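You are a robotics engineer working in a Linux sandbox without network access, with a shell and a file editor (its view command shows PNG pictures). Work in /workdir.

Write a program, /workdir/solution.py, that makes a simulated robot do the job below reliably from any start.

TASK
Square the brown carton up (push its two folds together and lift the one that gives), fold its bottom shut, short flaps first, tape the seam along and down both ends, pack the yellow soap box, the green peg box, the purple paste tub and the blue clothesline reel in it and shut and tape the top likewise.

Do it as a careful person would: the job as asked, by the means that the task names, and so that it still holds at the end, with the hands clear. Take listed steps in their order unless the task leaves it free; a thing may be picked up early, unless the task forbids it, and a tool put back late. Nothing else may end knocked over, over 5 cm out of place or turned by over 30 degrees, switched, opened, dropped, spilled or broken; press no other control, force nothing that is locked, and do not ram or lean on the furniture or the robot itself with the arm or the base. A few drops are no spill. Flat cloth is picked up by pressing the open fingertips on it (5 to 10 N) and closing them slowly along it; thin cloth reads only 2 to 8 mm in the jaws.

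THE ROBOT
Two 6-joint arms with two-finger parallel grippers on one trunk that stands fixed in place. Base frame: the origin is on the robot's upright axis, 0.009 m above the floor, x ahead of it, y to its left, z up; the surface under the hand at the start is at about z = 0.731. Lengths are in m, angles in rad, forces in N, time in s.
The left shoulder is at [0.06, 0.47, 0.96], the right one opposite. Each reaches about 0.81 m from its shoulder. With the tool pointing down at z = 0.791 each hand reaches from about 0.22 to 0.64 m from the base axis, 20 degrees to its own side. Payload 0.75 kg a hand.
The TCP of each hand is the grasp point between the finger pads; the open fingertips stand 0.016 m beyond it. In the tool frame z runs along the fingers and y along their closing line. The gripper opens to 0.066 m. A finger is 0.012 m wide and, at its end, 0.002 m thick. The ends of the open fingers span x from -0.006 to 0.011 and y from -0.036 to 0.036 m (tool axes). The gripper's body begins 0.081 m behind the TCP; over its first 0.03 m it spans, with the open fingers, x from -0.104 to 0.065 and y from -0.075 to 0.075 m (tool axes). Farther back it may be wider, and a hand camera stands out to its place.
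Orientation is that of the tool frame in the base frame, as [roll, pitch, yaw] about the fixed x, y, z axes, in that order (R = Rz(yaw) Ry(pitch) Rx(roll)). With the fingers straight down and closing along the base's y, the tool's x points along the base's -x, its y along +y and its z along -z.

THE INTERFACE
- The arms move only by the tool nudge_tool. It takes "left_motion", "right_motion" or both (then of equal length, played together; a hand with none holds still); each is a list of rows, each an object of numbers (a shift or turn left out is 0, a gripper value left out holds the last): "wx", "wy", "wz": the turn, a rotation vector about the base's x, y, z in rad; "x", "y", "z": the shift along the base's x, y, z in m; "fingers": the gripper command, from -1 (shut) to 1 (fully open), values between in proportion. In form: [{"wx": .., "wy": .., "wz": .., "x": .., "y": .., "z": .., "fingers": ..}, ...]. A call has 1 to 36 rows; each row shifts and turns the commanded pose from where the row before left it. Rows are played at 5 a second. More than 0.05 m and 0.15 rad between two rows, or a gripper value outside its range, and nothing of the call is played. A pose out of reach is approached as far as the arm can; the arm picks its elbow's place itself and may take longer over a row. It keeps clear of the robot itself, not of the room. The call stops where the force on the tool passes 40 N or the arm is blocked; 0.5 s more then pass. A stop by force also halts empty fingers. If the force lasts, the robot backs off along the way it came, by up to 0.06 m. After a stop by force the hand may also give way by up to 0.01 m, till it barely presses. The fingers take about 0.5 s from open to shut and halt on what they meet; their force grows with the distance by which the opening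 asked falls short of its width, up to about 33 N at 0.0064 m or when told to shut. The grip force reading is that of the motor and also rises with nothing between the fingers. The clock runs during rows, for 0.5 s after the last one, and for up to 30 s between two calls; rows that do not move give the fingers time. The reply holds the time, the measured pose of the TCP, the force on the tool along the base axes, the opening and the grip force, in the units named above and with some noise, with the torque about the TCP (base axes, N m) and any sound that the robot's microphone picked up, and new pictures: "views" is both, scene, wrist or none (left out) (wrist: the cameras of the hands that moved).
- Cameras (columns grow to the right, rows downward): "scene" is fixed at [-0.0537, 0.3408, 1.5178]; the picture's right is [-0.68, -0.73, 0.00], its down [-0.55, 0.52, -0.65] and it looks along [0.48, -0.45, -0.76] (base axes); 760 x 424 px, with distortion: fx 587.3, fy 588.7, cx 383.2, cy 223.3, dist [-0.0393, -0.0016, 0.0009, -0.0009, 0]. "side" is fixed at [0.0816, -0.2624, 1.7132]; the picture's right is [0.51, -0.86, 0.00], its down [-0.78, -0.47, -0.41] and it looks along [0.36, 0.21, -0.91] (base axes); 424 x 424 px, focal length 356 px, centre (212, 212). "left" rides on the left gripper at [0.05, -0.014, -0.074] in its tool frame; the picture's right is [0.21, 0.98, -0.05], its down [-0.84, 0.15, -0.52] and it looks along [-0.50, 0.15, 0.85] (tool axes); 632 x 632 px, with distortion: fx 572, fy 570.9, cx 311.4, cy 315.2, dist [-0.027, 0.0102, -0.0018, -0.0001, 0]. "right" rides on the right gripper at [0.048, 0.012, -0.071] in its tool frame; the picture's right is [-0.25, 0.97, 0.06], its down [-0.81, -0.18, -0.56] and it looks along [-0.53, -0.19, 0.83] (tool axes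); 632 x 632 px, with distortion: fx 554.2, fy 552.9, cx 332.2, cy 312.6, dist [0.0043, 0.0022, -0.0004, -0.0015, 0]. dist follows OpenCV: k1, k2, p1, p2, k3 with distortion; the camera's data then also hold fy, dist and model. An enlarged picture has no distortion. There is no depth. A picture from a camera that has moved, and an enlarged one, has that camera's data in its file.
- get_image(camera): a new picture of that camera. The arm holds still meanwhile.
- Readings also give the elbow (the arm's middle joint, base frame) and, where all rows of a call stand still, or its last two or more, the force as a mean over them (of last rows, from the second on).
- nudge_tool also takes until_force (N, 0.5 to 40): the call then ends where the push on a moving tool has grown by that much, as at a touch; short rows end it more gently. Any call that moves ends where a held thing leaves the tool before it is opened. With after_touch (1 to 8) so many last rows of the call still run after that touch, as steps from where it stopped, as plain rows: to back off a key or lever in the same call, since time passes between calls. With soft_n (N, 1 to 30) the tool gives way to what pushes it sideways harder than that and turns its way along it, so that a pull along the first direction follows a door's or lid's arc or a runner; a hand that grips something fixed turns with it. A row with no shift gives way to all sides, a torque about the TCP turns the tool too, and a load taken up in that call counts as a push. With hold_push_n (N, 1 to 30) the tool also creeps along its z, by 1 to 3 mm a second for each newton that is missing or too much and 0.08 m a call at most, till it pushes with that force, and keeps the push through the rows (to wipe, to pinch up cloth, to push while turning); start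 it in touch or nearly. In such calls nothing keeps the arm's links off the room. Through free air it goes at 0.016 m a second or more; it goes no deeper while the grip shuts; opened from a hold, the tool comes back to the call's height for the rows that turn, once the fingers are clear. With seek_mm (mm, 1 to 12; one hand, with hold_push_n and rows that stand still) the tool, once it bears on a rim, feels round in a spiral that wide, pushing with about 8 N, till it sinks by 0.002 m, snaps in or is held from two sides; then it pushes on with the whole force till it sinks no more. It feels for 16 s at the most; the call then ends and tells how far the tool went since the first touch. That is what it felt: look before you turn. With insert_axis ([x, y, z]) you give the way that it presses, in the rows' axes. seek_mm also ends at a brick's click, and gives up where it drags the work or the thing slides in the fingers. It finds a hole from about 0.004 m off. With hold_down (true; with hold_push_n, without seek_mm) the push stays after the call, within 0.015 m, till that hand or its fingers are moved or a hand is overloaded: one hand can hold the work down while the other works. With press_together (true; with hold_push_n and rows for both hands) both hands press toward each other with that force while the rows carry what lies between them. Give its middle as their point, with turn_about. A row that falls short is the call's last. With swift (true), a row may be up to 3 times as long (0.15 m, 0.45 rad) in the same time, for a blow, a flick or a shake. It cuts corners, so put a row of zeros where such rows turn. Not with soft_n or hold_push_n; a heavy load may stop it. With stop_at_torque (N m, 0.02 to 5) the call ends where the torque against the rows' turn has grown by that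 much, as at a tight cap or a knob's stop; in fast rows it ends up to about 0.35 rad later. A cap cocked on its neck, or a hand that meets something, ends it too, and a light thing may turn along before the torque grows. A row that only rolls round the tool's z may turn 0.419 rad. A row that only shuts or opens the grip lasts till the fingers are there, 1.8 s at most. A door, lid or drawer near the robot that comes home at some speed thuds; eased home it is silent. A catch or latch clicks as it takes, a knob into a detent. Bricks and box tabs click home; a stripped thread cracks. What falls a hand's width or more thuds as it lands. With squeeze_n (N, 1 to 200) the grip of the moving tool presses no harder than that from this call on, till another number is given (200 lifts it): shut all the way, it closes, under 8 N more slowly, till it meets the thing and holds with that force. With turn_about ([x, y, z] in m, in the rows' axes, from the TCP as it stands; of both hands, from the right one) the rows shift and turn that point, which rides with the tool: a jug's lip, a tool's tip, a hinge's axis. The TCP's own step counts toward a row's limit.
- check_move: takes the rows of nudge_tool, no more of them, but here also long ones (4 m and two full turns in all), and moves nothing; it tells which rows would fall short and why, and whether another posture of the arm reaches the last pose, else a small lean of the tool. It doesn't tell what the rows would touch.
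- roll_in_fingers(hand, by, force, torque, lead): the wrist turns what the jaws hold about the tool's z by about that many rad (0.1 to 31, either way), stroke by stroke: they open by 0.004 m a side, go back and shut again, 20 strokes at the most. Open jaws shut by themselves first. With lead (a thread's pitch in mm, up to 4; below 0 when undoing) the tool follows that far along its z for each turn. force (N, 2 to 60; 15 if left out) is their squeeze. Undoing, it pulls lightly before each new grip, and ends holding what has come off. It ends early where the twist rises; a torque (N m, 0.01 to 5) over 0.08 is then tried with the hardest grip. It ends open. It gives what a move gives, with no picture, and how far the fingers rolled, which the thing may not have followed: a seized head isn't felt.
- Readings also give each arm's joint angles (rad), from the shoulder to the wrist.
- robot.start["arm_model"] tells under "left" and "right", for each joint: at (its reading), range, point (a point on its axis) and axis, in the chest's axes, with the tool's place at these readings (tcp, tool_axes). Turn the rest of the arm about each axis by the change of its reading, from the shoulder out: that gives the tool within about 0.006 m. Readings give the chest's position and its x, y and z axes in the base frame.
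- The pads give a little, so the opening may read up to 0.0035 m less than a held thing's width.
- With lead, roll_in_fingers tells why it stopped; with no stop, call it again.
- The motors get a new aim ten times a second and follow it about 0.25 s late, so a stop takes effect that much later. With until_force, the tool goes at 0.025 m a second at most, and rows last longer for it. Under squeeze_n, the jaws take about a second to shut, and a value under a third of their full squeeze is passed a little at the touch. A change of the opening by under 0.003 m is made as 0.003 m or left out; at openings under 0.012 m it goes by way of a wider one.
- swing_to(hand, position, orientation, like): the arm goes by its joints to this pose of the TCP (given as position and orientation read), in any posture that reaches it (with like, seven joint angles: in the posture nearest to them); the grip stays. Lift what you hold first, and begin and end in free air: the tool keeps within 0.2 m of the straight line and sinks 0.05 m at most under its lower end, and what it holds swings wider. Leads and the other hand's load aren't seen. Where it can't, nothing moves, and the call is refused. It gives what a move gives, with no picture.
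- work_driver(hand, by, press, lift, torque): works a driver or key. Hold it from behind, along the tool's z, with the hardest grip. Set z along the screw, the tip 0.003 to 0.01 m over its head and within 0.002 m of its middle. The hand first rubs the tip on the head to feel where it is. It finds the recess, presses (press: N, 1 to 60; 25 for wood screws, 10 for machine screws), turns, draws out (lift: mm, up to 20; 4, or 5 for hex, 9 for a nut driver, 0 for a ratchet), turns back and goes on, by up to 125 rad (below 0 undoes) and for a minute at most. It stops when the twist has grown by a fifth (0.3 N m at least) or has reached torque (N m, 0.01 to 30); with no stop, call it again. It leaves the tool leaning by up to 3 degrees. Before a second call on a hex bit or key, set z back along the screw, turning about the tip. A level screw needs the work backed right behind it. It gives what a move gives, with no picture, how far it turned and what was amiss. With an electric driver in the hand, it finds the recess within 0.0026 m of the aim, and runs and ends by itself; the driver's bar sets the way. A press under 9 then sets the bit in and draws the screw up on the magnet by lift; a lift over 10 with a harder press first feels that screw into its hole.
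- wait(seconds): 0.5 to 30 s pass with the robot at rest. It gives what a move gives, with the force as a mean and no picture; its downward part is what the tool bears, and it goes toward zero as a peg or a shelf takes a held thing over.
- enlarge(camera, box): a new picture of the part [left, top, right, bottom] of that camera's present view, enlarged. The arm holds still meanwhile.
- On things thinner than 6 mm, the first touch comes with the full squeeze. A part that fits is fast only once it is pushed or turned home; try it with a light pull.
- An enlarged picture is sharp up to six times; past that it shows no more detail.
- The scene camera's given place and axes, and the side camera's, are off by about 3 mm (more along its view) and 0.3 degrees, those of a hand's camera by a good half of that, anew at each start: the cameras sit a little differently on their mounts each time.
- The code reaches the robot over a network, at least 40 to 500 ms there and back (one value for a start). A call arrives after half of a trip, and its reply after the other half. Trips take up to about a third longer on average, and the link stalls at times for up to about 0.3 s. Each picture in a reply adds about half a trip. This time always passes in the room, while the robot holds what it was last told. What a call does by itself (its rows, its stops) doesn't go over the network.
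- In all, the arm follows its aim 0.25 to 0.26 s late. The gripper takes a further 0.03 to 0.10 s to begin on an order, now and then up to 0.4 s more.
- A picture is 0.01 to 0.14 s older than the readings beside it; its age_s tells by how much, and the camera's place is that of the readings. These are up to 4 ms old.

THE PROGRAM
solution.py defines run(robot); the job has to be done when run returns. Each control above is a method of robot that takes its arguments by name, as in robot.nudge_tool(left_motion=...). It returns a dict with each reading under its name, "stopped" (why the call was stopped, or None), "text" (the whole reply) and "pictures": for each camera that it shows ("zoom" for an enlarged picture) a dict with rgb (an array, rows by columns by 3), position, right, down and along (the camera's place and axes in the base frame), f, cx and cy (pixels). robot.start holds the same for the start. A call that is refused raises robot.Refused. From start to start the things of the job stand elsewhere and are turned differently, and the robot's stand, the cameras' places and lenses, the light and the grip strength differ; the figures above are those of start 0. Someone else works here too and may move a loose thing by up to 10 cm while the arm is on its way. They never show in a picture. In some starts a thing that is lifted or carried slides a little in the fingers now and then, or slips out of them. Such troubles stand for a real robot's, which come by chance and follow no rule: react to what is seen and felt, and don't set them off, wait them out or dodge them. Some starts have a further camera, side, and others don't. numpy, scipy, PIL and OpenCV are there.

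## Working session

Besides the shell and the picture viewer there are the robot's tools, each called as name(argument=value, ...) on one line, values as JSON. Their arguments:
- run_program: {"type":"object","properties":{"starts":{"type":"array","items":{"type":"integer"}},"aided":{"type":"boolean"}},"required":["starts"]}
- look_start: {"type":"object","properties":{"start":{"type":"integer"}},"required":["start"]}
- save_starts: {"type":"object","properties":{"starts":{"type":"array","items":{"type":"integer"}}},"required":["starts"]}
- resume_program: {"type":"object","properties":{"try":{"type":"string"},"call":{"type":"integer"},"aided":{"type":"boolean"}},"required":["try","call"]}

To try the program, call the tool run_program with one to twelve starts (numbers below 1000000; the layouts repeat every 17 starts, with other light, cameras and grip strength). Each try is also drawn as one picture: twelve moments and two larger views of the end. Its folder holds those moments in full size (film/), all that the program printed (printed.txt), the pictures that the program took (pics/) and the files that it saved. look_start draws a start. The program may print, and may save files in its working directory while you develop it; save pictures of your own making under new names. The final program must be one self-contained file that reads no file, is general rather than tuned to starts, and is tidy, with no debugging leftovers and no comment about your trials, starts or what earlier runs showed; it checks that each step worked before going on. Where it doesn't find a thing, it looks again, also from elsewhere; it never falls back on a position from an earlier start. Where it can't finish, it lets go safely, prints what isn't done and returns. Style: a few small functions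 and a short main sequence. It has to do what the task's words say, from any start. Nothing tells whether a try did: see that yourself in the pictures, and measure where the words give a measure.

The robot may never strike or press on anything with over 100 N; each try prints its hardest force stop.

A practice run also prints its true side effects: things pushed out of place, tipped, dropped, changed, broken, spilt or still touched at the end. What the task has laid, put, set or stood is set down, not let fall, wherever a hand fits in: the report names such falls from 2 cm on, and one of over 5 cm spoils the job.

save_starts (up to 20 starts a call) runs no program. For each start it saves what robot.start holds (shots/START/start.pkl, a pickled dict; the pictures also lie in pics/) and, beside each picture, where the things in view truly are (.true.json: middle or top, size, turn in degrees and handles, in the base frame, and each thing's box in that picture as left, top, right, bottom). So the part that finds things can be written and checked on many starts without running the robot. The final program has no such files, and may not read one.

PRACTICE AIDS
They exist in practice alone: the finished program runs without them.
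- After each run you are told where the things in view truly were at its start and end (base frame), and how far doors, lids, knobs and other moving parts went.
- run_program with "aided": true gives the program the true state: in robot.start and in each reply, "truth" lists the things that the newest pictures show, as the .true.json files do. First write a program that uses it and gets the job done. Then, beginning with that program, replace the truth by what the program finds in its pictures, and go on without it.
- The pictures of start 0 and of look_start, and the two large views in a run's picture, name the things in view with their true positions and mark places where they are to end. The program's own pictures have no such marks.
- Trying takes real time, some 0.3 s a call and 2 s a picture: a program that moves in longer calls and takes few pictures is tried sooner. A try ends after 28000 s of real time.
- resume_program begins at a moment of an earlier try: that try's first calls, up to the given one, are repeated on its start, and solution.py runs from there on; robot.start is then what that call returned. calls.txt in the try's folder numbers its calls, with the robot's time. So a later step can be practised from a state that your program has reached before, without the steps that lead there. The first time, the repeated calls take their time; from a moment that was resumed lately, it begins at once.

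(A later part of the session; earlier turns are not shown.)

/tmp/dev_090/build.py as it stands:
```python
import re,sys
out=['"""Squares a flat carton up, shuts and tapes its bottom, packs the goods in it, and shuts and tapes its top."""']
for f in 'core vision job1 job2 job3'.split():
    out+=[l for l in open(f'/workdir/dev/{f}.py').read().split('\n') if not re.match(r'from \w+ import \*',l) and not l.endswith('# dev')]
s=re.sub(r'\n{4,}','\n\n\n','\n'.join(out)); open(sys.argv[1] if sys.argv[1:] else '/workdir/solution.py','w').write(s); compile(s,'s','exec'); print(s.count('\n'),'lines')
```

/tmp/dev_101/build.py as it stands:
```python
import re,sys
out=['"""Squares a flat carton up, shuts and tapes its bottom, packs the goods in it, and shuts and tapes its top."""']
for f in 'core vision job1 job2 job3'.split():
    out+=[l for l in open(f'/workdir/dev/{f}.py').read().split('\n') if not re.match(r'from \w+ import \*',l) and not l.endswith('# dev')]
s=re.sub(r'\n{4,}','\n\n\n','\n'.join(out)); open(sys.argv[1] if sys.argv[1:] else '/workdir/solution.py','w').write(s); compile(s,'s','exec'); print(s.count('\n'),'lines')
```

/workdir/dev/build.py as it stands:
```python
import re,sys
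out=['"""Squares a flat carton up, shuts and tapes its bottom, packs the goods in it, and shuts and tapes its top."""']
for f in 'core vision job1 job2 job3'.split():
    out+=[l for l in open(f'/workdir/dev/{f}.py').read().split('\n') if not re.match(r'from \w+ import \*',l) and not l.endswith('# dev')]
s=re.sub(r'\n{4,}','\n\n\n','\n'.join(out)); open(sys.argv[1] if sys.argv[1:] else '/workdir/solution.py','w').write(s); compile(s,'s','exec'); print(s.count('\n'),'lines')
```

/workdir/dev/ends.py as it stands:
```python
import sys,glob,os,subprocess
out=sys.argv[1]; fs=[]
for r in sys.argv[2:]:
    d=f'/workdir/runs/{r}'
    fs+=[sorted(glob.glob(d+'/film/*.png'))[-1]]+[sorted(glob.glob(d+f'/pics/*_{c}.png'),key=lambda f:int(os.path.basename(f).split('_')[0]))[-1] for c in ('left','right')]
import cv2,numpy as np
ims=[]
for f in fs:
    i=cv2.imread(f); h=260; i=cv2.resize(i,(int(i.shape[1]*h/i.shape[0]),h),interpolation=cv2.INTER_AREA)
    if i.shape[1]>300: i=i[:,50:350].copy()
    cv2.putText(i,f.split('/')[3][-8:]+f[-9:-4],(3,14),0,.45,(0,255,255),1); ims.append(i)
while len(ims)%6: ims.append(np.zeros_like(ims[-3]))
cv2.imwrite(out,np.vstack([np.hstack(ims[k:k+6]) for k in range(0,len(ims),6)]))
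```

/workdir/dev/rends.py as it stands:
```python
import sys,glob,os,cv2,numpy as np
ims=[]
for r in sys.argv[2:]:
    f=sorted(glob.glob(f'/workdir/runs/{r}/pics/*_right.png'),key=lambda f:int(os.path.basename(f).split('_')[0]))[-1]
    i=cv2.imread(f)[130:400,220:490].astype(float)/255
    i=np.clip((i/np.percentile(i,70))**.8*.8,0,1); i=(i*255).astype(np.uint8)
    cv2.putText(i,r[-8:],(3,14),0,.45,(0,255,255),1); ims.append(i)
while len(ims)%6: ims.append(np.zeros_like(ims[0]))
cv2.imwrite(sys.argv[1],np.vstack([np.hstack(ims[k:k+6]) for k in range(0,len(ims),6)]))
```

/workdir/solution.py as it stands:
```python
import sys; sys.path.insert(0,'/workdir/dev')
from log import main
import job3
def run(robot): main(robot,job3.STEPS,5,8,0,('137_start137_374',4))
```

View /workdir/runs/139_start137/film.png

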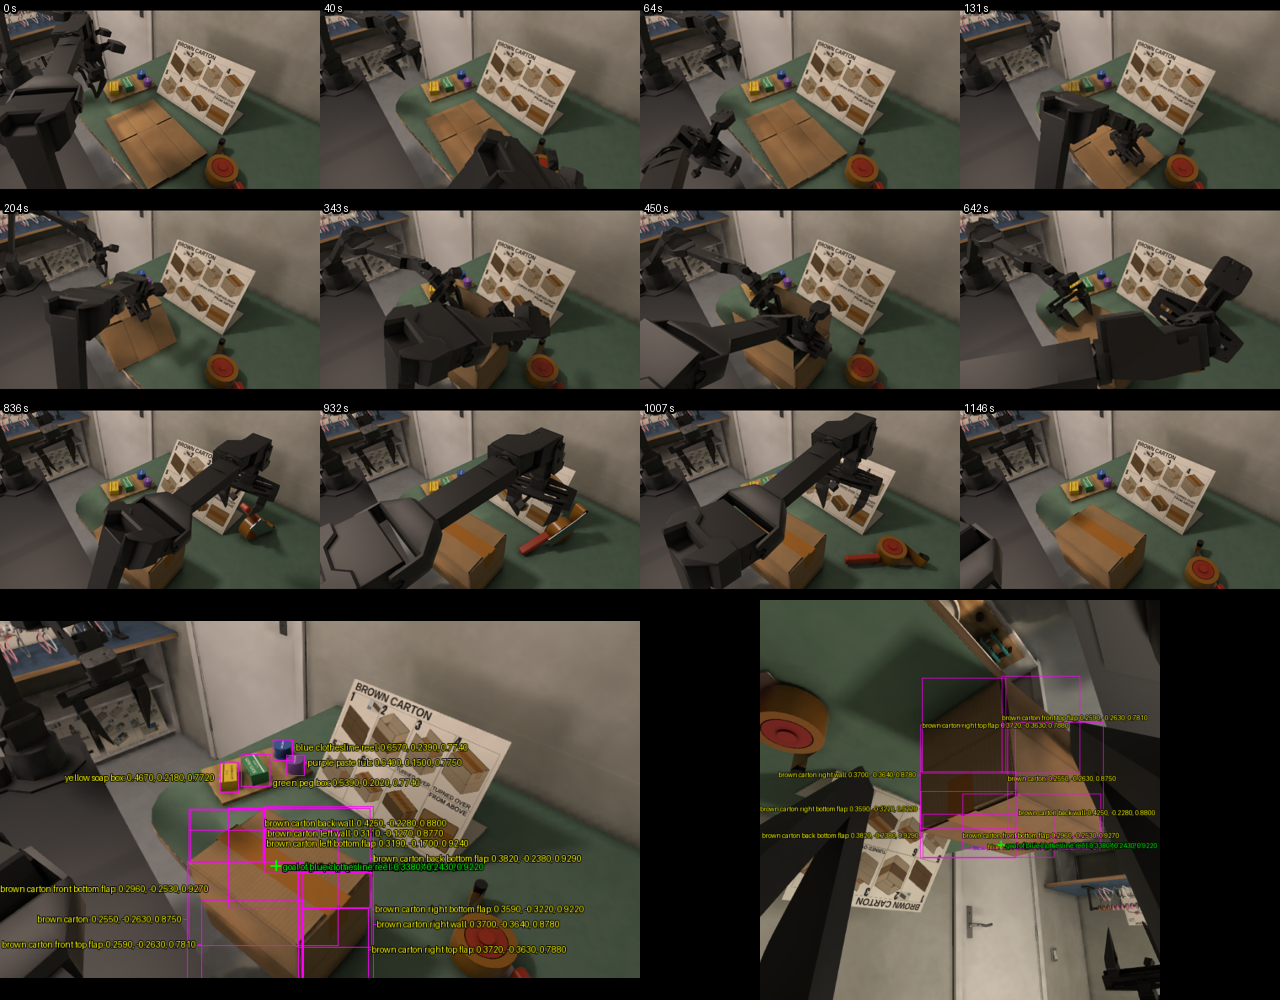

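```bash
cd /workdir && python3 dev/build.py && cp solution.py sol_140.py && diff sol_137.py solution.py | wc -l && awk 'length>140' solution.py | wc -l && grep -n "print(\|open(\|# dev" solution.py
```

```text
2226 lines
17
1
2225:            print(f'Stopped because {trouble}. Not done:', '; '.join(words for words, _ in STEPS[i:]))
```

run_program(starts=[148,149,150,151,152,153,154,155,156,157,158,159])

```text
start 148: the program ran to its end; ended at 3150 s after 1574 calls; force stops 0; side effects: none; picture: runs/140_start148/film.png
truly, at the start (base frame, m): brown carton middle [0.311, -0.283, 0.737], turned -88.0 degrees; yellow soap box middle [0.288, 0.004, 0.764], turned 83.0 degrees; brown carton inside top [0.267, -0.285, 0.824], turned -88.0 degrees; green peg box middle [0.378, 0.013, 0.765], turned -18.0 degrees; purple paste tub middle [0.483, 0.053, 0.765], turned 143.0 degrees; blue clothesline reel middle [0.474, -0.037, 0.766], turned 122.0 degrees; brown carton back wall middle [0.318, -0.453, 0.747], turned to 178.0 degrees (shut 90.0, open 0.0); brown carton back bottom flap middle [0.225, -0.457, 0.747], turned to 0.0 degrees (shut 90.0, open 0.0); brown carton back top flap middle [0.412, -0.449, 0.747], turned to 0.0 degrees (shut 90.0, open 0.0); goods board middle [0.382, 0.019, 0.742], turned -91.0 degrees; brown carton left wall middle [0.31, -0.248, 0.744], turned to 2.0 degrees (shut 90.0, open 0.0); brown carton front bottom flap middle [0.218, -0.287, 0.737], turned to 0.0 degrees (shut 90.0, open 0.0); brown carton front top flap middle [0.405, -0.279, 0.737], turned to 0.0 degrees (shut 90.0, open 0.0); brown carton left bottom flap middle [0.22, -0.252, 0.744], turned to 0.0 degrees (shut 90.0, open 0.0);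 brown carton left top flap middle [0.4, -0.245, 0.744], turned to 0.0 degrees (shut 90.0, open 0.0); carton leaflet middle [0.598, -0.42, 0.868], turned -89.0 degrees
truly, at the end (base frame, m): brown carton middle [0.426, -0.211, 0.788], turned -74.0 degrees; yellow soap box middle [0.276, -0.189, 0.759], turned 109.0 degrees; green peg box middle [0.369, -0.167, 0.761], turned 108.0 degrees; brown carton left top flap middle [0.321, -0.161, 0.835], turned to 90.0 degrees (shut 90.0, open 0.0); red tape gun middle [0.265, -0.658, 0.765], turned 5.0 degrees; brown carton left wall middle [0.308, -0.12, 0.788], turned to 88.9 degrees (shut 90.0, open 0.0); brown carton front top flap middle [0.384, -0.223, 0.839], turned to 90.3 degrees (shut 90.0, open 0.0); brown carton back top flap middle [0.301, -0.251, 0.839], turned to 90.3 degrees (shut 90.0, open 0.0); brown carton left bottom flap middle [0.321, -0.161, 0.741], turned to 89.7 degrees (shut 90.0, open 0.0); brown carton back wall middle [0.26, -0.263, 0.788], turned to 91.1 degrees (shut 90.0, open 0.0); brown carton right top flap middle [0.364, -0.313, 0.835], turned to 90.0 degrees (shut 90.0, open 0.0); brown carton front bottom flap middle [0.384, -0.223, 0.737], turned to 90.0 degrees (shut 90.0, open 0.0); brown carton back bottom flap middle [0.301, -0.251, 0.737], turned to 90.0 degrees (shut 90.0, open 0.0); goods board middle [0.382, 0.019, 0.742], turned -91.0 degrees; brown carton right bottom flap middle [0.364, -0.313, 0.741], turned to 89.7 degrees (shut 90.0, open 0.0); brown carton right wall middle [0.377, -0.354, 0.788], turned to 88.9 degrees (shut 90.0, open 0.0)
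truly, parts that move: brown carton back wall turns from 90 (shut) to 0 (open) degrees: 178 at the start, 47 to 178 on the way, 91.1 at the end; brown carton back bottom flap turns from 90 (shut) to 0 (open) degrees: 0 at the start, -10.7 to 90.3 on the way, 90 at the end; brown carton back top flap turns from 90 (shut) to 0 (open) degrees: 0 at the start, -0.2 to 90.3 on the way, 90.3 at the end; brown carton left wall turns from 90 (shut) to 0 (open) degrees: 2 at the start, 2 to 133 on the way, 88.9 at the end; brown carton front bottom flap turns from 90 (shut) to 0 (open) degrees: 0 at the start, 0 to 90.3 on the way, 90 at the end; brown carton front top flap turns from 90 (shut) to 0 (open) degrees: 0 at the start, -1.2 to 90.3 on the way, 90.3 at the end; brown carton left bottom flap turns from 90 (shut) to 0 (open) degrees: 0 at the start, 0 to 99.9 on the way, 89.7 at the end; brown carton left top flap turns from 90 (shut) to 0 (open) degrees: 0 at the start, 0 to 95.6 on the way, 90 at the end
Stopped because the tape does not stick. Not done: taping the top

start 149: the program ran to its end; ended at 1784 s after 915 calls; force stops 0; side effects: none; picture: runs/140_start149/film.png
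truly, at the start (base frame, m): brown carton middle [0.332, -0.087, 0.745], turned -82.0 degrees; yellow soap box middle [0.321, 0.119, 0.772], turned -57.0 degrees; brown carton inside top [0.287, -0.093, 0.831], turned -82.0 degrees; green peg box middle [0.42, 0.136, 0.774], turned 101.0 degrees; purple paste tub middle [0.482, 0.2, 0.775], turned 125.0 degrees; blue clothesline reel middle [0.491, 0.125, 0.774], turned 16.0 degrees; brown carton left wall middle [0.327, -0.052, 0.751], turned to 2.0 degrees (shut 90.0, open 0.0); brown carton left bottom flap middle [0.238, -0.065, 0.751], turned to 0.0 degrees (shut 90.0, open 0.0); brown carton left top flap middle [0.416, -0.039, 0.751], turned to 0.0 degrees (shut 90.0, open 0.0); brown carton front bottom flap middle [0.239, -0.1, 0.745], turned to 0.0 degrees (shut 90.0, open 0.0); brown carton front top flap middle [0.424, -0.073, 0.745], turned to 0.0 degrees (shut 90.0, open 0.0); goods board middle [0.413, 0.154, 0.749], turned -78.0 degrees; brown carton back wall middle [0.356, -0.255, 0.754], turned to 178.0 degrees (shut 90.0, open 0.0); brown carton back bottom flap middle [0.263, -0.268, 0.754], turned to 0.0 degrees (shut 90.0, open 0.0); brown carton back top flap middle [0.449, -0.241, 0.754], turned to 0.0 degrees (shut 90.0, open 0.0); brown carton right wall middle [0.361, -0.29, 0.748], turned to 2.0 degrees (shut 90.0, open 0.0)
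truly, at the end (base frame, m): brown carton middle [0.483, -0.191, 0.795], turned -74.0 degrees; red tape gun middle [0.42, -0.515, 0.772], turned -55.0 degrees; brown carton right wall middle [0.433, -0.334, 0.795], turned to 88.0 degrees (shut 90.0, open 0.0); brown carton left wall middle [0.367, -0.1, 0.795], turned to 88.0 degrees (shut 90.0, open 0.0); goods board middle [0.413, 0.155, 0.749], turned -78.0 degrees; brown carton left top flap middle [0.38, -0.141, 0.842], turned to 90.0 degrees (shut 90.0, open 0.0); brown carton right top flap middle [0.42, -0.293, 0.839], turned to 93.6 degrees (shut 90.0, open 0.0); brown carton right bottom flap middle [0.42, -0.293, 0.748], turned to 89.7 degrees (shut 90.0, open 0.0); brown carton back wall middle [0.317, -0.243, 0.795], turned to 92.0 degrees (shut 90.0, open 0.0); brown carton back top flap middle [0.359, -0.231, 0.846], turned to 90.2 degrees (shut 90.0, open 0.0); brown carton back bottom flap middle [0.359, -0.231, 0.745], turned to 90.0 degrees (shut 90.0, open 0.0); brown carton front top flap middle [0.441, -0.202, 0.846], turned to 90.2 degrees (shut 90.0, open 0.0); brown carton front bottom flap middle [0.441, -0.202, 0.745], turned to 90.0 degrees (shut 90.0, open 0.0)
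truly, parts that move: brown carton left wall turns from 90 (shut) to 0 (open) degrees: 2 at the start, 2 to 135 on the way, 88 at the end; brown carton left bottom flap turns from 90 (shut) to 0 (open) degrees: 0 at the start, 0 to 100 on the way, 89.7 at the end; brown carton left top flap turns from 90 (shut) to 0 (open) degrees: 0 at the start, 0 to 100.8 on the way, 90 at the end; brown carton front bottom flap turns from 90 (shut) to 0 (open) degrees: 0 at the start, 0 to 90.3 on the way, 90 at the end; brown carton front top flap turns from 90 (shut) to 0 (open) degrees: 0 at the start, -2.5 to 90.3 on the way, 90.2 at the end; brown carton back wall turns from 90 (shut) to 0 (open) degrees: 178 at the start, 45 to 178 on the way, 92 at the end; brown carton back bottom flap turns from 90 (shut) to 0 (open) degrees: 0 at the start, -11.7 to 90.3 on the way, 90 at the end; brown carton back top flap turns from 90 (shut) to 0 (open) degrees: 0 at the start, 0 to 90.3 on the way, 90.2 at the end

start 150: the program ran to its end; ended at 1759 s after 911 calls; force stops 0; side effects: none; picture: runs/140_start150/film.png
truly, at the start (base frame, m): brown carton middle [0.424, -0.091, 0.75], turned -76.0 degrees; yellow soap box middle [0.492, 0.22, 0.778], turned 116.0 degrees; brown carton inside top [0.381, -0.101, 0.836], turned -76.0 degrees; green peg box middle [0.425, 0.171, 0.78], turned -67.0 degrees; purple paste tub middle [0.576, 0.173, 0.779], turned 35.0 degrees; blue clothesline reel middle [0.567, 0.254, 0.778], turned 1.0 degrees; brown carton left bottom flap middle [0.328, -0.077, 0.756], turned to 0.0 degrees (shut 90.0, open 0.0); brown carton front bottom flap middle [0.333, -0.112, 0.75], turned to 0.0 degrees (shut 90.0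, open 0.0); brown carton left wall middle [0.416, -0.056, 0.756], turned to 2.0 degrees (shut 90.0, open 0.0); brown carton back bottom flap middle [0.372, -0.278, 0.759], turned to 0.0 degrees (shut 90.0, open 0.0); brown carton back wall middle [0.464, -0.256, 0.759], turned to 178.0 degrees (shut 90.0, open 0.0); brown carton left top flap middle [0.503, -0.035, 0.756], turned to 0.0 degrees (shut 90.0, open 0.0); brown carton front top flap middle [0.515, -0.069, 0.75], turned to 0.0 degrees (shut 90.0, open 0.0); brown carton back top flap middle [0.555, -0.234, 0.759], turned to 0.0 degrees (shut 90.0, open 0.0); goods board middle [0.507, 0.202, 0.754], turned -69.0 degrees
truly, at the end (base frame, m): brown carton middle [0.476, -0.209, 0.8], turned -73.0 degrees; brown carton right top flap middle [0.415, -0.313, 0.843], turned to 95.0 degrees (shut 90.0, open 0.0); brown carton right wall middle [0.428, -0.354, 0.8], turned to 87.9 degrees (shut 90.0, open 0.0); brown carton left wall middle [0.358, -0.12, 0.8], turned to 87.9 degrees (shut 90.0, open 0.0); brown carton left top flap middle [0.372, -0.161, 0.847], turned to 90.0 degrees (shut 90.0, open 0.0); brown carton back top flap middle [0.352, -0.252, 0.851], turned to 90.2 degrees (shut 90.0, open 0.0); goods board middle [0.507, 0.202, 0.754], turned -69.0 degrees; brown carton back wall middle [0.311, -0.265, 0.8], turned to 92.1 degrees (shut 90.0, open 0.0); red tape gun middle [0.544, -0.499, 0.777], turned 32.0 degrees; brown carton right bottom flap middle [0.415, -0.313, 0.753], turned to 89.7 degrees (shut 90.0, open 0.0); brown carton front top flap middle [0.434, -0.221, 0.851], turned to 90.2 degrees (shut 90.0, open 0.0)
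truly, parts that move: brown carton left bottom flap turns from 90 (shut) to 0 (open) degrees: 0 at the start, 0 to 102.5 on the way, 89.7 at the end; brown carton front bottom flap turns from 90 (shut) to 0 (open) degrees: 0 at the start, -0.2 to 90.3 on the way, 90 at the end; brown carton left wall turns from 90 (shut) to 0 (open) degrees: 2 at the start, 2 to 135 on the way, 87.9 at the end; brown carton back bottom flap turns from 90 (shut) to 0 (open) degrees: 0 at the start, -11.4 to 90.3 on the way, 90 at the end; brown carton back wall turns from 90 (shut) to 0 (open) degrees: 178 at the start, 45 to 178 on the way, 92.1 at the end; brown carton left top flap turns from 90 (shut) to 0 (open) degrees: 0 at the start, 0 to 102.6 on the way, 90 at the end; brown carton front top flap turns from 90 (shut) to 0 (open) degrees: 0 at the start, -0.1 to 90.3 on the way, 90.2 at the end; brown carton back top flap turns from 90 (shut) to 0 (open) degrees: 0 at the start, -2 to 90.3 on the way, 90.2 at the end

start 151: the program ran to its end; ended at 159 s after 139 calls; force stops 0; side effects: none; picture: runs/140_start151/film.png
truly, at the start (base frame, m): brown carton middle [0.375, -0.163, 0.741], turned -93.0 degrees; yellow soap box middle [0.276, 0.077, 0.768], turned 104.0 degrees; brown carton inside top [0.33, -0.161, 0.828], turned -93.0 degrees; green peg box middle [0.362, 0.127, 0.77], turned -40.0 degrees; purple paste tub middle [0.457, 0.09, 0.77], turned 47.0 degrees; blue clothesline reel middle [0.4, 0.178, 0.771], turned -71.0 degrees; goods board middle [0.36, 0.12, 0.746], turned -68.0 degrees; brown carton left bottom flap middle [0.287, -0.124, 0.748], turned to 0.0 degrees (shut 90.0, open 0.0); brown carton front bottom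 flap middle [0.281, -0.159, 0.741], turned to 0.0 degrees (shut 90.0, open 0.0); brown carton left wall middle [0.377, -0.128, 0.748], turned to 2.0 degrees (shut 90.0, open 0.0); brown carton back bottom flap middle [0.273, -0.328, 0.751], turned to 0.0 degrees (shut 90.0, open 0.0); brown carton back wall middle [0.366, -0.333, 0.751], turned to 178.0 degrees (shut 90.0, open 0.0); brown carton left top flap middle [0.467, -0.133, 0.748], turned to 0.0 degrees (shut 90.0, open 0.0); brown carton front top flap middle [0.469, -0.168, 0.741], turned to 0.0 degrees (shut 90.0, open 0.0); brown carton back top flap middle [0.46, -0.338, 0.751], turned to 0.0 degrees (shut 90.0, open 0.0); carton leaflet middle [0.694, -0.122, 0.872], turned -87.0 degrees
truly, at the end (base frame, m): brown carton middle [0.375, -0.163, 0.741], turned -93.0 degrees; yellow soap box middle [0.276, 0.077, 0.768], turned 104.0 degrees; brown carton inside top [0.33, -0.161, 0.828], turned -93.0 degrees; green peg box middle [0.362, 0.127, 0.77], turned -40.0 degrees; purple paste tub middle [0.457, 0.09, 0.77], turned 47.0 degrees; blue clothesline reel middle [0.4, 0.178, 0.771], turned -71.0 degrees; goods board middle [0.36, 0.12, 0.746], turned -68.0 degrees; brown carton left bottom flap middle [0.287, -0.124, 0.748], turned to 0.0 degrees (shut 90.0, open 0.0); brown carton front bottom flap middle [0.281, -0.159, 0.741], turned to 0.0 degrees (shut 90.0, open 0.0); brown carton left wall middle [0.377, -0.128, 0.748], turned to 2.0 degrees (shut 90.0, open 0.0); brown carton back bottom flap middle [0.273, -0.328, 0.751], turned to 0.0 degrees (shut 90.0, open 0.0); brown carton left top flap middle [0.467, -0.133, 0.748], turned to 0.0 degrees (shut 90.0, open 0.0); brown carton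 back wall middle [0.366, -0.333, 0.751], turned to 178.0 degrees (shut 90.0, open 0.0); brown carton front top flap middle [0.469, -0.168, 0.741], turned to 0.0 degrees (shut 90.0, open 0.0)
truly, parts that move: brown carton left bottom flap turns from 90 (shut) to 0 (open) degrees: 0 at the start, 0 to 0 on the way, 0 at the end; brown carton front bottom flap turns from 90 (shut) to 0 (open) degrees: 0 at the start, 0 to 0 on the way, 0 at the end; brown carton left wall turns from 90 (shut) to 0 (open) degrees: 2 at the start, 2 to 2 on the way, 2 at the end; brown carton back bottom flap turns from 90 (shut) to 0 (open) degrees: 0 at the start, 0 to 0 on the way, 0 at the end; brown carton back wall turns from 90 (shut) to 0 (open) degrees: 178 at the start, 178 to 178 on the way, 178 at the end; brown carton left top flap turns from 90 (shut) to 0 (open) degrees: 0 at the start, 0 to 0 on the way, 0 at the end; brown carton front top flap turns from 90 (shut) to 0 (open) degrees: 0 at the start, 0 to 0 on the way, 0 at the end; brown carton back top flap turns from 90 (shut) to 0 (open) degrees: 0 at the start, 0 to 0 on the way, 0 at the end
Stopped because the carton is not to be seen. Not done: finding the things; squaring the carton up; standing it bottom up; folding the bottom shut; taping the bottom; turning the carton upright; packing the soap box; packing the peg box; packing the paste tub; packing the clothesline reel; folding the top shut; taping the top

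start 152: the program ran to its end; ended at 4009 s after 2246 calls; force stops 0; side effects: none; picture: runs/140_start152/film.png
truly, at the start (base frame, m): brown carton middle [0.337, -0.134, 0.742], turned -80.0 degrees; yellow soap box middle [0.538, 0.144, 0.768], turned -101.0 degrees; brown carton inside top [0.293, -0.142, 0.829], turned -80.0 degrees; green peg box middle [0.442, 0.187, 0.77], turned -80.0 degrees; purple paste tub middle [0.354, 0.124, 0.77], turned -10.0 degrees; blue clothesline reel middle [0.369, 0.229, 0.771], turned -109.0 degrees; brown carton left wall middle [0.331, -0.099, 0.749], turned to 2.0 degrees (shut 90.0, open 0.0); brown carton back wall middle [0.368, -0.301, 0.752], turned to 178.0 degrees (shut 90.0, open 0.0); brown carton front top flap middle [0.429, -0.117, 0.742], turned to 0.0 degrees (shut 90.0, open 0.0); brown carton left top flap middle [0.419, -0.083, 0.749], turned to 0.0 degrees (shut 90.0, open 0.0); brown carton back top flap middle [0.46, -0.284, 0.752], turned to 0.0 degrees (shut 90.0, open 0.0); brown carton front bottom flap middle [0.245, -0.151, 0.742], turned to 0.0 degrees (shut 90.0, open 0.0); brown carton left bottom flap middle [0.242, -0.116, 0.749], turned to 0.0 degrees (shut 90.0, open 0.0); brown carton right wall middle [0.374, -0.336, 0.745], turned to 2.0 degrees (shut 90.0, open 0.0); brown carton back bottom flap middle [0.275, -0.318, 0.752], turned to 0.0 degrees (shut 90.0, open 0.0); brown carton right top flap middle [0.462, -0.319, 0.745], turned to -0.0 degrees (shut 90.0, open 0.0)
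truly, at the end (base frame, m): brown carton middle [0.487, -0.192, 0.793], turned -74.0 degrees; yellow soap box middle [0.342, -0.171, 0.764], turned 111.0 degrees; green peg box middle [0.427, -0.15, 0.766], turned 100.0 degrees; purple paste tub middle [0.46, -0.218, 0.764], turned -20.0 degrees; blue clothesline reel middle [0.369, -0.242, 0.765], turned -162.0 degrees; red tape gun middle [0.415, -0.498, 0.77], turned 17.0 degrees; brown carton right top flap middle [0.425, -0.295, 0.839], turned to 91.8 degrees (shut 90.0, open 0.0); brown carton right wall middle [0.439, -0.336, 0.793], turned to 88.3 degrees (shut 90.0, open 0.0); brown carton left wall middle [0.37, -0.102, 0.793], turned to 88.3 degrees (shut 90.0, open 0.0); brown carton left top flap middle [0.383, -0.143, 0.84], turned to 90.0 degrees (shut 90.0, open 0.0); goods board middle [0.436, 0.173, 0.746], turned 84.0 degrees; brown carton back top flap middle [0.363, -0.233, 0.844], turned to 90.2 degrees (shut 90.0, open 0.0); brown carton back wall middle [0.322, -0.246, 0.793], turned to 91.7 degrees (shut 90.0, open 0.0); brown carton right bottom flap middle [0.425, -0.295, 0.746], turned to 89.7 degrees (shut 90.0, open 0.0); brown carton left bottom flap middle [0.383, -0.143, 0.746], turned to 89.7 degrees (shut 90.0, open 0.0); brown carton front top flap middle [0.445, -0.204, 0.844], turned to 90.3 degrees (shut 90.0, open 0.0)
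truly, parts that move: brown carton left wall turns from 90 (shut) to 0 (open) degrees: 2 at the start, 2 to 133.9 on the way, 88.3 at the end; brown carton back wall turns from 90 (shut) to 0 (open) degrees: 178 at the start, 46.1 to 178 on the way, 91.7 at the end; brown carton front top flap turns from 90 (shut) to 0 (open) degrees: 0 at the start, -0.7 to 90.3 on the way, 90.3 at the end; brown carton left top flap turns from 90 (shut) to 0 (open) degrees: 0 at the start, 0 to 102 on the way, 90 at the end; brown carton back top flap turns from 90 (shut) to 0 (open) degrees: 0 at the start, -1.4 to 90.3 on the way, 90.2 at the end; brown carton front bottom flap turns from 90 (shut) to 0 (open) degrees: 0 at the start, 0 to 90.3 on the way, 90 at the end; brown carton left bottom flap turns from 90 (shut) to 0 (open) degrees: 0 at the start, 0 to 103 on the way, 89.7 at the end; brown carton right wall turns from 90 (shut) to 0 (open) degrees: 2 at the start, 2 to 133.9 on the way, 88.3 at the end

start 153: the program ran to its end; ended at 2531 s after 1541 calls; force stops 0; side effects: none; picture: runs/140_start153/film.png
truly, at the start (base frame, m): brown carton middle [0.299, -0.134, 0.732], turned -88.0 degrees; yellow soap box middle [0.591, 0.132, 0.758], turned -82.0 degrees; brown carton inside top [0.255, -0.135, 0.819], turned -88.0 degrees; green peg box middle [0.493, 0.149, 0.76], turned -43.0 degrees; purple paste tub middle [0.4, 0.078, 0.762], turned 71.0 degrees; blue clothesline reel middle [0.38, 0.152, 0.761], turned 101.0 degrees; brown carton back top flap middle [0.398, -0.301, 0.742], turned to 0.0 degrees (shut 90.0, open 0.0); brown carton front top flap middle [0.393, -0.132, 0.732], turned to 0.0 degrees (shut 90.0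, open 0.0); brown carton back wall middle [0.304, -0.304, 0.742], turned to 178.0 degrees (shut 90.0, open 0.0); brown carton left top flap middle [0.388, -0.097, 0.739], turned to 0.0 degrees (shut 90.0, open 0.0); brown carton left wall middle [0.299, -0.099, 0.739], turned to 2.0 degrees (shut 90.0, open 0.0); brown carton back bottom flap middle [0.21, -0.307, 0.742], turned to 0.0 degrees (shut 90.0, open 0.0); carton leaflet middle [0.676, -0.295, 0.863], turned -95.0 degrees; brown carton front bottom flap middle [0.206, -0.137, 0.732], turned to 0.0 degrees (shut 90.0, open 0.0); brown carton left bottom flap middle [0.209, -0.102, 0.739], turned to 0.0 degrees (shut 90.0, open 0.0); goods board middle [0.486, 0.122, 0.736], turned 100.0 degrees
truly, at the end (base frame, m): brown carton middle [0.49, -0.181, 0.783], turned -71.0 degrees; yellow soap box middle [0.346, -0.168, 0.754], turned 112.0 degrees; green peg box middle [0.429, -0.141, 0.756], turned -71.0 degrees; purple paste tub middle [0.461, -0.205, 0.754], turned -75.0 degrees; blue clothesline reel middle [0.366, -0.24, 0.755], turned 7.0 degrees; red tape gun middle [0.368, -0.567, 0.76], turned 54.0 degrees; brown carton right top flap middle [0.433, -0.287, 0.826], turned to 95.4 degrees (shut 90.0, open 0.0); brown carton left wall middle [0.368, -0.097, 0.783], turned to 88.5 degrees (shut 90.0, open 0.0); brown carton right wall middle [0.448, -0.327, 0.783], turned to 88.5 degrees (shut 90.0, open 0.0); brown carton left top flap middle [0.383, -0.137, 0.83], turned to 90.0 degrees (shut 90.0, open 0.0); brown carton back top flap middle [0.368, -0.228, 0.833], turned to 90.2 degrees (shut 90.0, open 0.0); goods board middle [0.486, 0.122, 0.736], turned 100.0 degrees; brown carton back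 wall middle [0.327, -0.242, 0.783], turned to 91.5 degrees (shut 90.0, open 0.0); brown carton right bottom flap middle [0.433, -0.286, 0.736], turned to 89.7 degrees (shut 90.0, open 0.0); brown carton left bottom flap middle [0.383, -0.137, 0.736], turned to 89.7 degrees (shut 90.0, open 0.0); brown carton front top flap middle [0.449, -0.195, 0.833], turned to 90.3 degrees (shut 90.0, open 0.0)
truly, parts that move: brown carton back top flap turns from 90 (shut) to 0 (open) degrees: 0 at the start, -3.4 to 90.3 on the way, 90.2 at the end; brown carton front top flap turns from 90 (shut) to 0 (open) degrees: 0 at the start, 0 to 90.3 on the way, 90.3 at the end; brown carton back wall turns from 90 (shut) to 0 (open) degrees: 178 at the start, 45.6 to 178 on the way, 91.5 at the end; brown carton left top flap turns from 90 (shut) to 0 (open) degrees: 0 at the start, 0 to 99.7 on the way, 90 at the end; brown carton left wall turns from 90 (shut) to 0 (open) degrees: 2 at the start, 2 to 134.4 on the way, 88.5 at the end; brown carton back bottom flap turns from 90 (shut) to 0 (open) degrees: 0 at the start, -11 to 90.3 on the way, 90 at the end; brown carton front bottom flap turns from 90 (shut) to 0 (open) degrees: 0 at the start, -10.8 to 90.3 on the way, 90 at the end; brown carton left bottom flap turns from 90 (shut) to 0 (open) degrees: 0 at the start, 0 to 102.3 on the way, 89.7 at the end

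start 154: the program ran to its end; ended at 1896 s after 912 calls; force stops 0; side effects: none; picture: runs/140_start154/film.png
truly, at the start (base frame, m): brown carton middle [0.456, -0.069, 0.745], turned -94.0 degrees; yellow soap box middle [0.467, 0.218, 0.772], turned -117.0 degrees; brown carton inside top [0.412, -0.065, 0.832], turned -94.0 degrees; green peg box middle [0.539, 0.202, 0.774], turned 79.0 degrees; purple paste tub middle [0.64, 0.15, 0.775], turned 51.0 degrees; blue clothesline reel middle [0.657, 0.239, 0.774], turned 52.0 degrees; brown carton left bottom flap middle [0.369, -0.027, 0.752], turned to 0.0 degrees (shut 90.0, open 0.0); brown carton front bottom flap middle [0.363, -0.062, 0.745], turned to 0.0 degrees (shut 90.0, open 0.0); brown carton left wall middle [0.459, -0.034, 0.752], turned to 2.0 degrees (shut 90.0, open 0.0); brown carton back bottom flap middle [0.35, -0.231, 0.755], turned to 0.0 degrees (shut 90.0, open 0.0); brown carton back wall middle [0.444, -0.238, 0.755], turned to 178.0 degrees (shut 90.0, open 0.0); brown carton right bottom flap middle [0.351, -0.267, 0.748], turned to -0.0 degrees (shut 90.0, open 0.0); brown carton left top flap middle [0.548, -0.04, 0.752], turned to 0.0 degrees (shut 90.0, open 0.0); brown carton front top flap middle [0.55, -0.076, 0.745], turned to 0.0 degrees (shut 90.0, open 0.0); brown carton right wall middle [0.441, -0.273, 0.748], turned to 2.0 degrees (shut 90.0, open 0.0); brown carton back top flap middle [0.537, -0.245, 0.755], turned to 0.0 degrees (shut 90.0, open 0.0)
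truly, at the end (base frame, m): brown carton middle [0.486, -0.177, 0.796], turned -72.0 degrees; yellow soap box middle [0.343, -0.164, 0.766], turned 108.0 degrees; green peg box middle [0.424, -0.142, 0.768], turned -74.0 degrees; purple paste tub middle [0.458, -0.208, 0.768], turned 92.0 degrees; blue clothesline reel middle [0.367, -0.236, 0.766], turned 92.0 degrees; red tape gun middle [0.538, -0.486, 0.772], turned 68.0 degrees; brown carton right wall middle [0.443, -0.323, 0.796], turned to 88.0 degrees (shut 90.0, open 0.0); brown carton left wall middle [0.366, -0.092, 0.796], turned to 88.0 degrees (shut 90.0, open 0.0); brown carton left top flap middle [0.381, -0.132, 0.842], turned to 90.0 degrees (shut 90.0, open 0.0); brown carton right top flap middle [0.428, -0.283, 0.839], turned to 94.6 degrees (shut 90.0, open 0.0); brown carton right bottom flap middle [0.428, -0.282, 0.749], turned to 89.7 degrees (shut 90.0, open 0.0); brown carton back wall middle [0.323, -0.237, 0.795], turned to 92.0 degrees (shut 90.0, open 0.0); brown carton back top flap middle [0.364, -0.224, 0.846], turned to 90.2 degrees (shut 90.0, open 0.0); brown carton left bottom flap middle [0.381, -0.132, 0.749], turned to 89.7 degrees (shut 90.0, open 0.0); brown carton back bottom flap middle [0.364, -0.224, 0.745], turned to 90.0 degrees (shut 90.0, open 0.0); brown carton front top flap middle [0.445, -0.191, 0.846], turned to 90.2 degrees (shut 90.0, open 0.0)
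truly, parts that move: brown carton left bottom flap turns from 90 (shut) to 0 (open) degrees: 0 at the start, 0 to 101.7 on the way, 89.7 at the end; brown carton front bottom flap turns from 90 (shut) to 0 (open) degrees: 0 at the start, 0 to 90.3 on the way, 90 at the end; brown carton left wall turns from 90 (shut) to 0 (open) degrees: 2 at the start, 2 to 135 on the way, 88 at the end; brown carton back bottom flap turns from 90 (shut) to 0 (open) degrees: 0 at the start, -11.8 to 90.3 on the way, 90 at the end; brown carton back wall turns from 90 (shut) to 0 (open) degrees: 178 at the start, 45 to 178 on the way, 92 at the end; brown carton right bottom flap turns from 90 (shut) to 0 (open) degrees: -0 at the start, -0 to 155.7 on the way, 89.7 at the end; brown carton left top flap turns from 90 (shut) to 0 (open) degrees: 0 at the start, 0 to 95.6 on the way, 90 at the end; brown carton front top flap turns from 90 (shut) to 0 (open) degrees: 0 at the start, -0.2 to 90.3 on the way, 90.2 at the end

start 155: the program ran to its end; ended at 1996 s after 1083 calls; force stops 0; side effects: none; picture: runs/140_start155/film.png
truly, at the start (base frame, m): brown carton middle [0.428, -0.156, 0.75], turned -88.0 degrees; yellow soap box middle [0.361, 0.157, 0.778], turned 102.0 degrees; brown carton inside top [0.384, -0.157, 0.837], turned -88.0 degrees; green peg box middle [0.445, 0.143, 0.78], turned -70.0 degrees; purple paste tub middle [0.524, 0.208, 0.782], turned -58.0 degrees; blue clothesline reel middle [0.53, 0.122, 0.78], turned -150.0 degrees; brown carton front bottom flap middle [0.334, -0.159, 0.75], turned to 0.0 degrees (shut 90.0, open 0.0); brown carton left bottom flap middle [0.337, -0.124, 0.757], turned to 0.0 degrees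 (shut 90.0, open 0.0); brown carton left wall middle [0.427, -0.121, 0.757], turned to 2.0 degrees (shut 90.0, open 0.0); brown carton back bottom flap middle [0.341, -0.329, 0.76], turned to 0.0 degrees (shut 90.0, open 0.0); brown carton back wall middle [0.435, -0.326, 0.76], turned to 178.0 degrees (shut 90.0, open 0.0); brown carton right bottom flap middle [0.346, -0.364, 0.753], turned to -0.0 degrees (shut 90.0, open 0.0); goods board middle [0.456, 0.161, 0.755], turned -80.0 degrees; brown carton right wall middle [0.436, -0.361, 0.753], turned to 2.0 degrees (shut 90.0, open 0.0); brown carton front top flap middle [0.522, -0.152, 0.75], turned to 0.0 degrees (shut 90.0, open 0.0); brown carton left top flap middle [0.517, -0.117, 0.757], turned to 0.0 degrees (shut 90.0, open 0.0)
truly, at the end (base frame, m): brown carton middle [0.483, -0.205, 0.801], turned -72.0 degrees; yellow soap box middle [0.336, -0.184, 0.772], turned 111.0 degrees; green peg box middle [0.421, -0.164, 0.774], turned 103.0 degrees; purple paste tub middle [0.454, -0.234, 0.775], turned -146.0 degrees; blue clothesline reel middle [0.36, -0.257, 0.772], turned -63.0 degrees; red tape gun middle [0.494, -0.591, 0.777], turned -40.0 degrees; brown carton right wall middle [0.438, -0.348, 0.801], turned to 89.5 degrees (shut 90.0, open 0.0); brown carton left wall middle [0.363, -0.116, 0.801], turned to 89.5 degrees (shut 90.0, open 0.0); brown carton left top flap middle [0.377, -0.157, 0.848], turned to 90.0 degrees (shut 90.0, open 0.0); brown carton right top flap middle [0.425, -0.307, 0.848], turned to 90.0 degrees (shut 90.0, open 0.0); goods board middle [0.456, 0.161, 0.755], turned -80.0 degrees; brown carton right bottom flap middle [0.425, -0.307, 0.754], turned to 89.7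 degrees (shut 90.0, open 0.0); brown carton back wall middle [0.318, -0.259, 0.801], turned to 90.5 degrees (shut 90.0, open 0.0); brown carton back top flap middle [0.359, -0.246, 0.851], turned to 90.2 degrees (shut 90.0, open 0.0); brown carton left bottom flap middle [0.377, -0.157, 0.754], turned to 89.7 degrees (shut 90.0, open 0.0); brown carton back bottom flap middle [0.359, -0.246, 0.75], turned to 90.0 degrees (shut 90.0, open 0.0)
truly, parts that move: brown carton front bottom flap turns from 90 (shut) to 0 (open) degrees: 0 at the start, 0 to 90.3 on the way, 90 at the end; brown carton left bottom flap turns from 90 (shut) to 0 (open) degrees: 0 at the start, 0 to 100.8 on the way, 89.7 at the end; brown carton left wall turns from 90 (shut) to 0 (open) degrees: 2 at the start, 2 to 134.7 on the way, 89.5 at the end; brown carton back bottom flap turns from 90 (shut) to 0 (open) degrees: 0 at the start, -11.1 to 90.3 on the way, 90 at the end; brown carton back wall turns from 90 (shut) to 0 (open) degrees: 178 at the start, 45.3 to 178 on the way, 90.5 at the end; brown carton right bottom flap turns from 90 (shut) to 0 (open) degrees: -0 at the start, -0 to 153.4 on the way, 89.7 at the end; brown carton right wall turns from 90 (shut) to 0 (open) degrees: 2 at the start, 2 to 134.7 on the way, 89.5 at the end; brown carton front top flap turns from 90 (shut) to 0 (open) degrees: 0 at the start, -0.2 to 90.3 on the way, 90.2 at the end

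start 156: the program ran to its end; ended at 1926 s after 970 calls; force stops 0; side effects: none; picture: runs/140_start156/film.png
truly, at the start (base frame, m): brown carton middle [0.41, -0.124, 0.737], turned -92.0 degrees; yellow soap box middle [0.619, 0.153, 0.765], turned -93.0 degrees; brown carton inside top [0.365, -0.122, 0.823], turned -92.0 degrees; green peg box middle [0.537, 0.202, 0.767], turned -78.0 degrees; purple paste tub middle [0.446, 0.25, 0.766], turned -120.0 degrees; blue clothesline reel middle [0.455, 0.144, 0.764], turned -168.0 degrees; brown carton left bottom flap middle [0.321, -0.085, 0.744], turned to 0.0 degrees (shut 90.0, open 0.0); goods board middle [0.535, 0.187, 0.741], turned 83.0 degrees; brown carton left wall middle [0.411, -0.089, 0.744], turned to 2.0 degrees (shut 90.0, open 0.0); brown carton front bottom flap middle [0.316, -0.12, 0.737], turned to 0.0 degrees (shut 90.0, open 0.0); brown carton left top flap middle [0.501, -0.092, 0.744], turned to 0.0 degrees (shut 90.0, open 0.0); brown carton back bottom flap middle [0.31, -0.29, 0.746], turned to 0.0 degrees (shut 90.0, open 0.0); brown carton front top flap middle [0.504, -0.128, 0.737], turned to 0.0 degrees (shut 90.0, open 0.0); brown carton back wall middle [0.403, -0.294, 0.746], turned to 178.0 degrees (shut 90.0, open 0.0); brown carton back top flap middle [0.497, -0.297, 0.746], turned to 0.0 degrees (shut 90.0, open 0.0)
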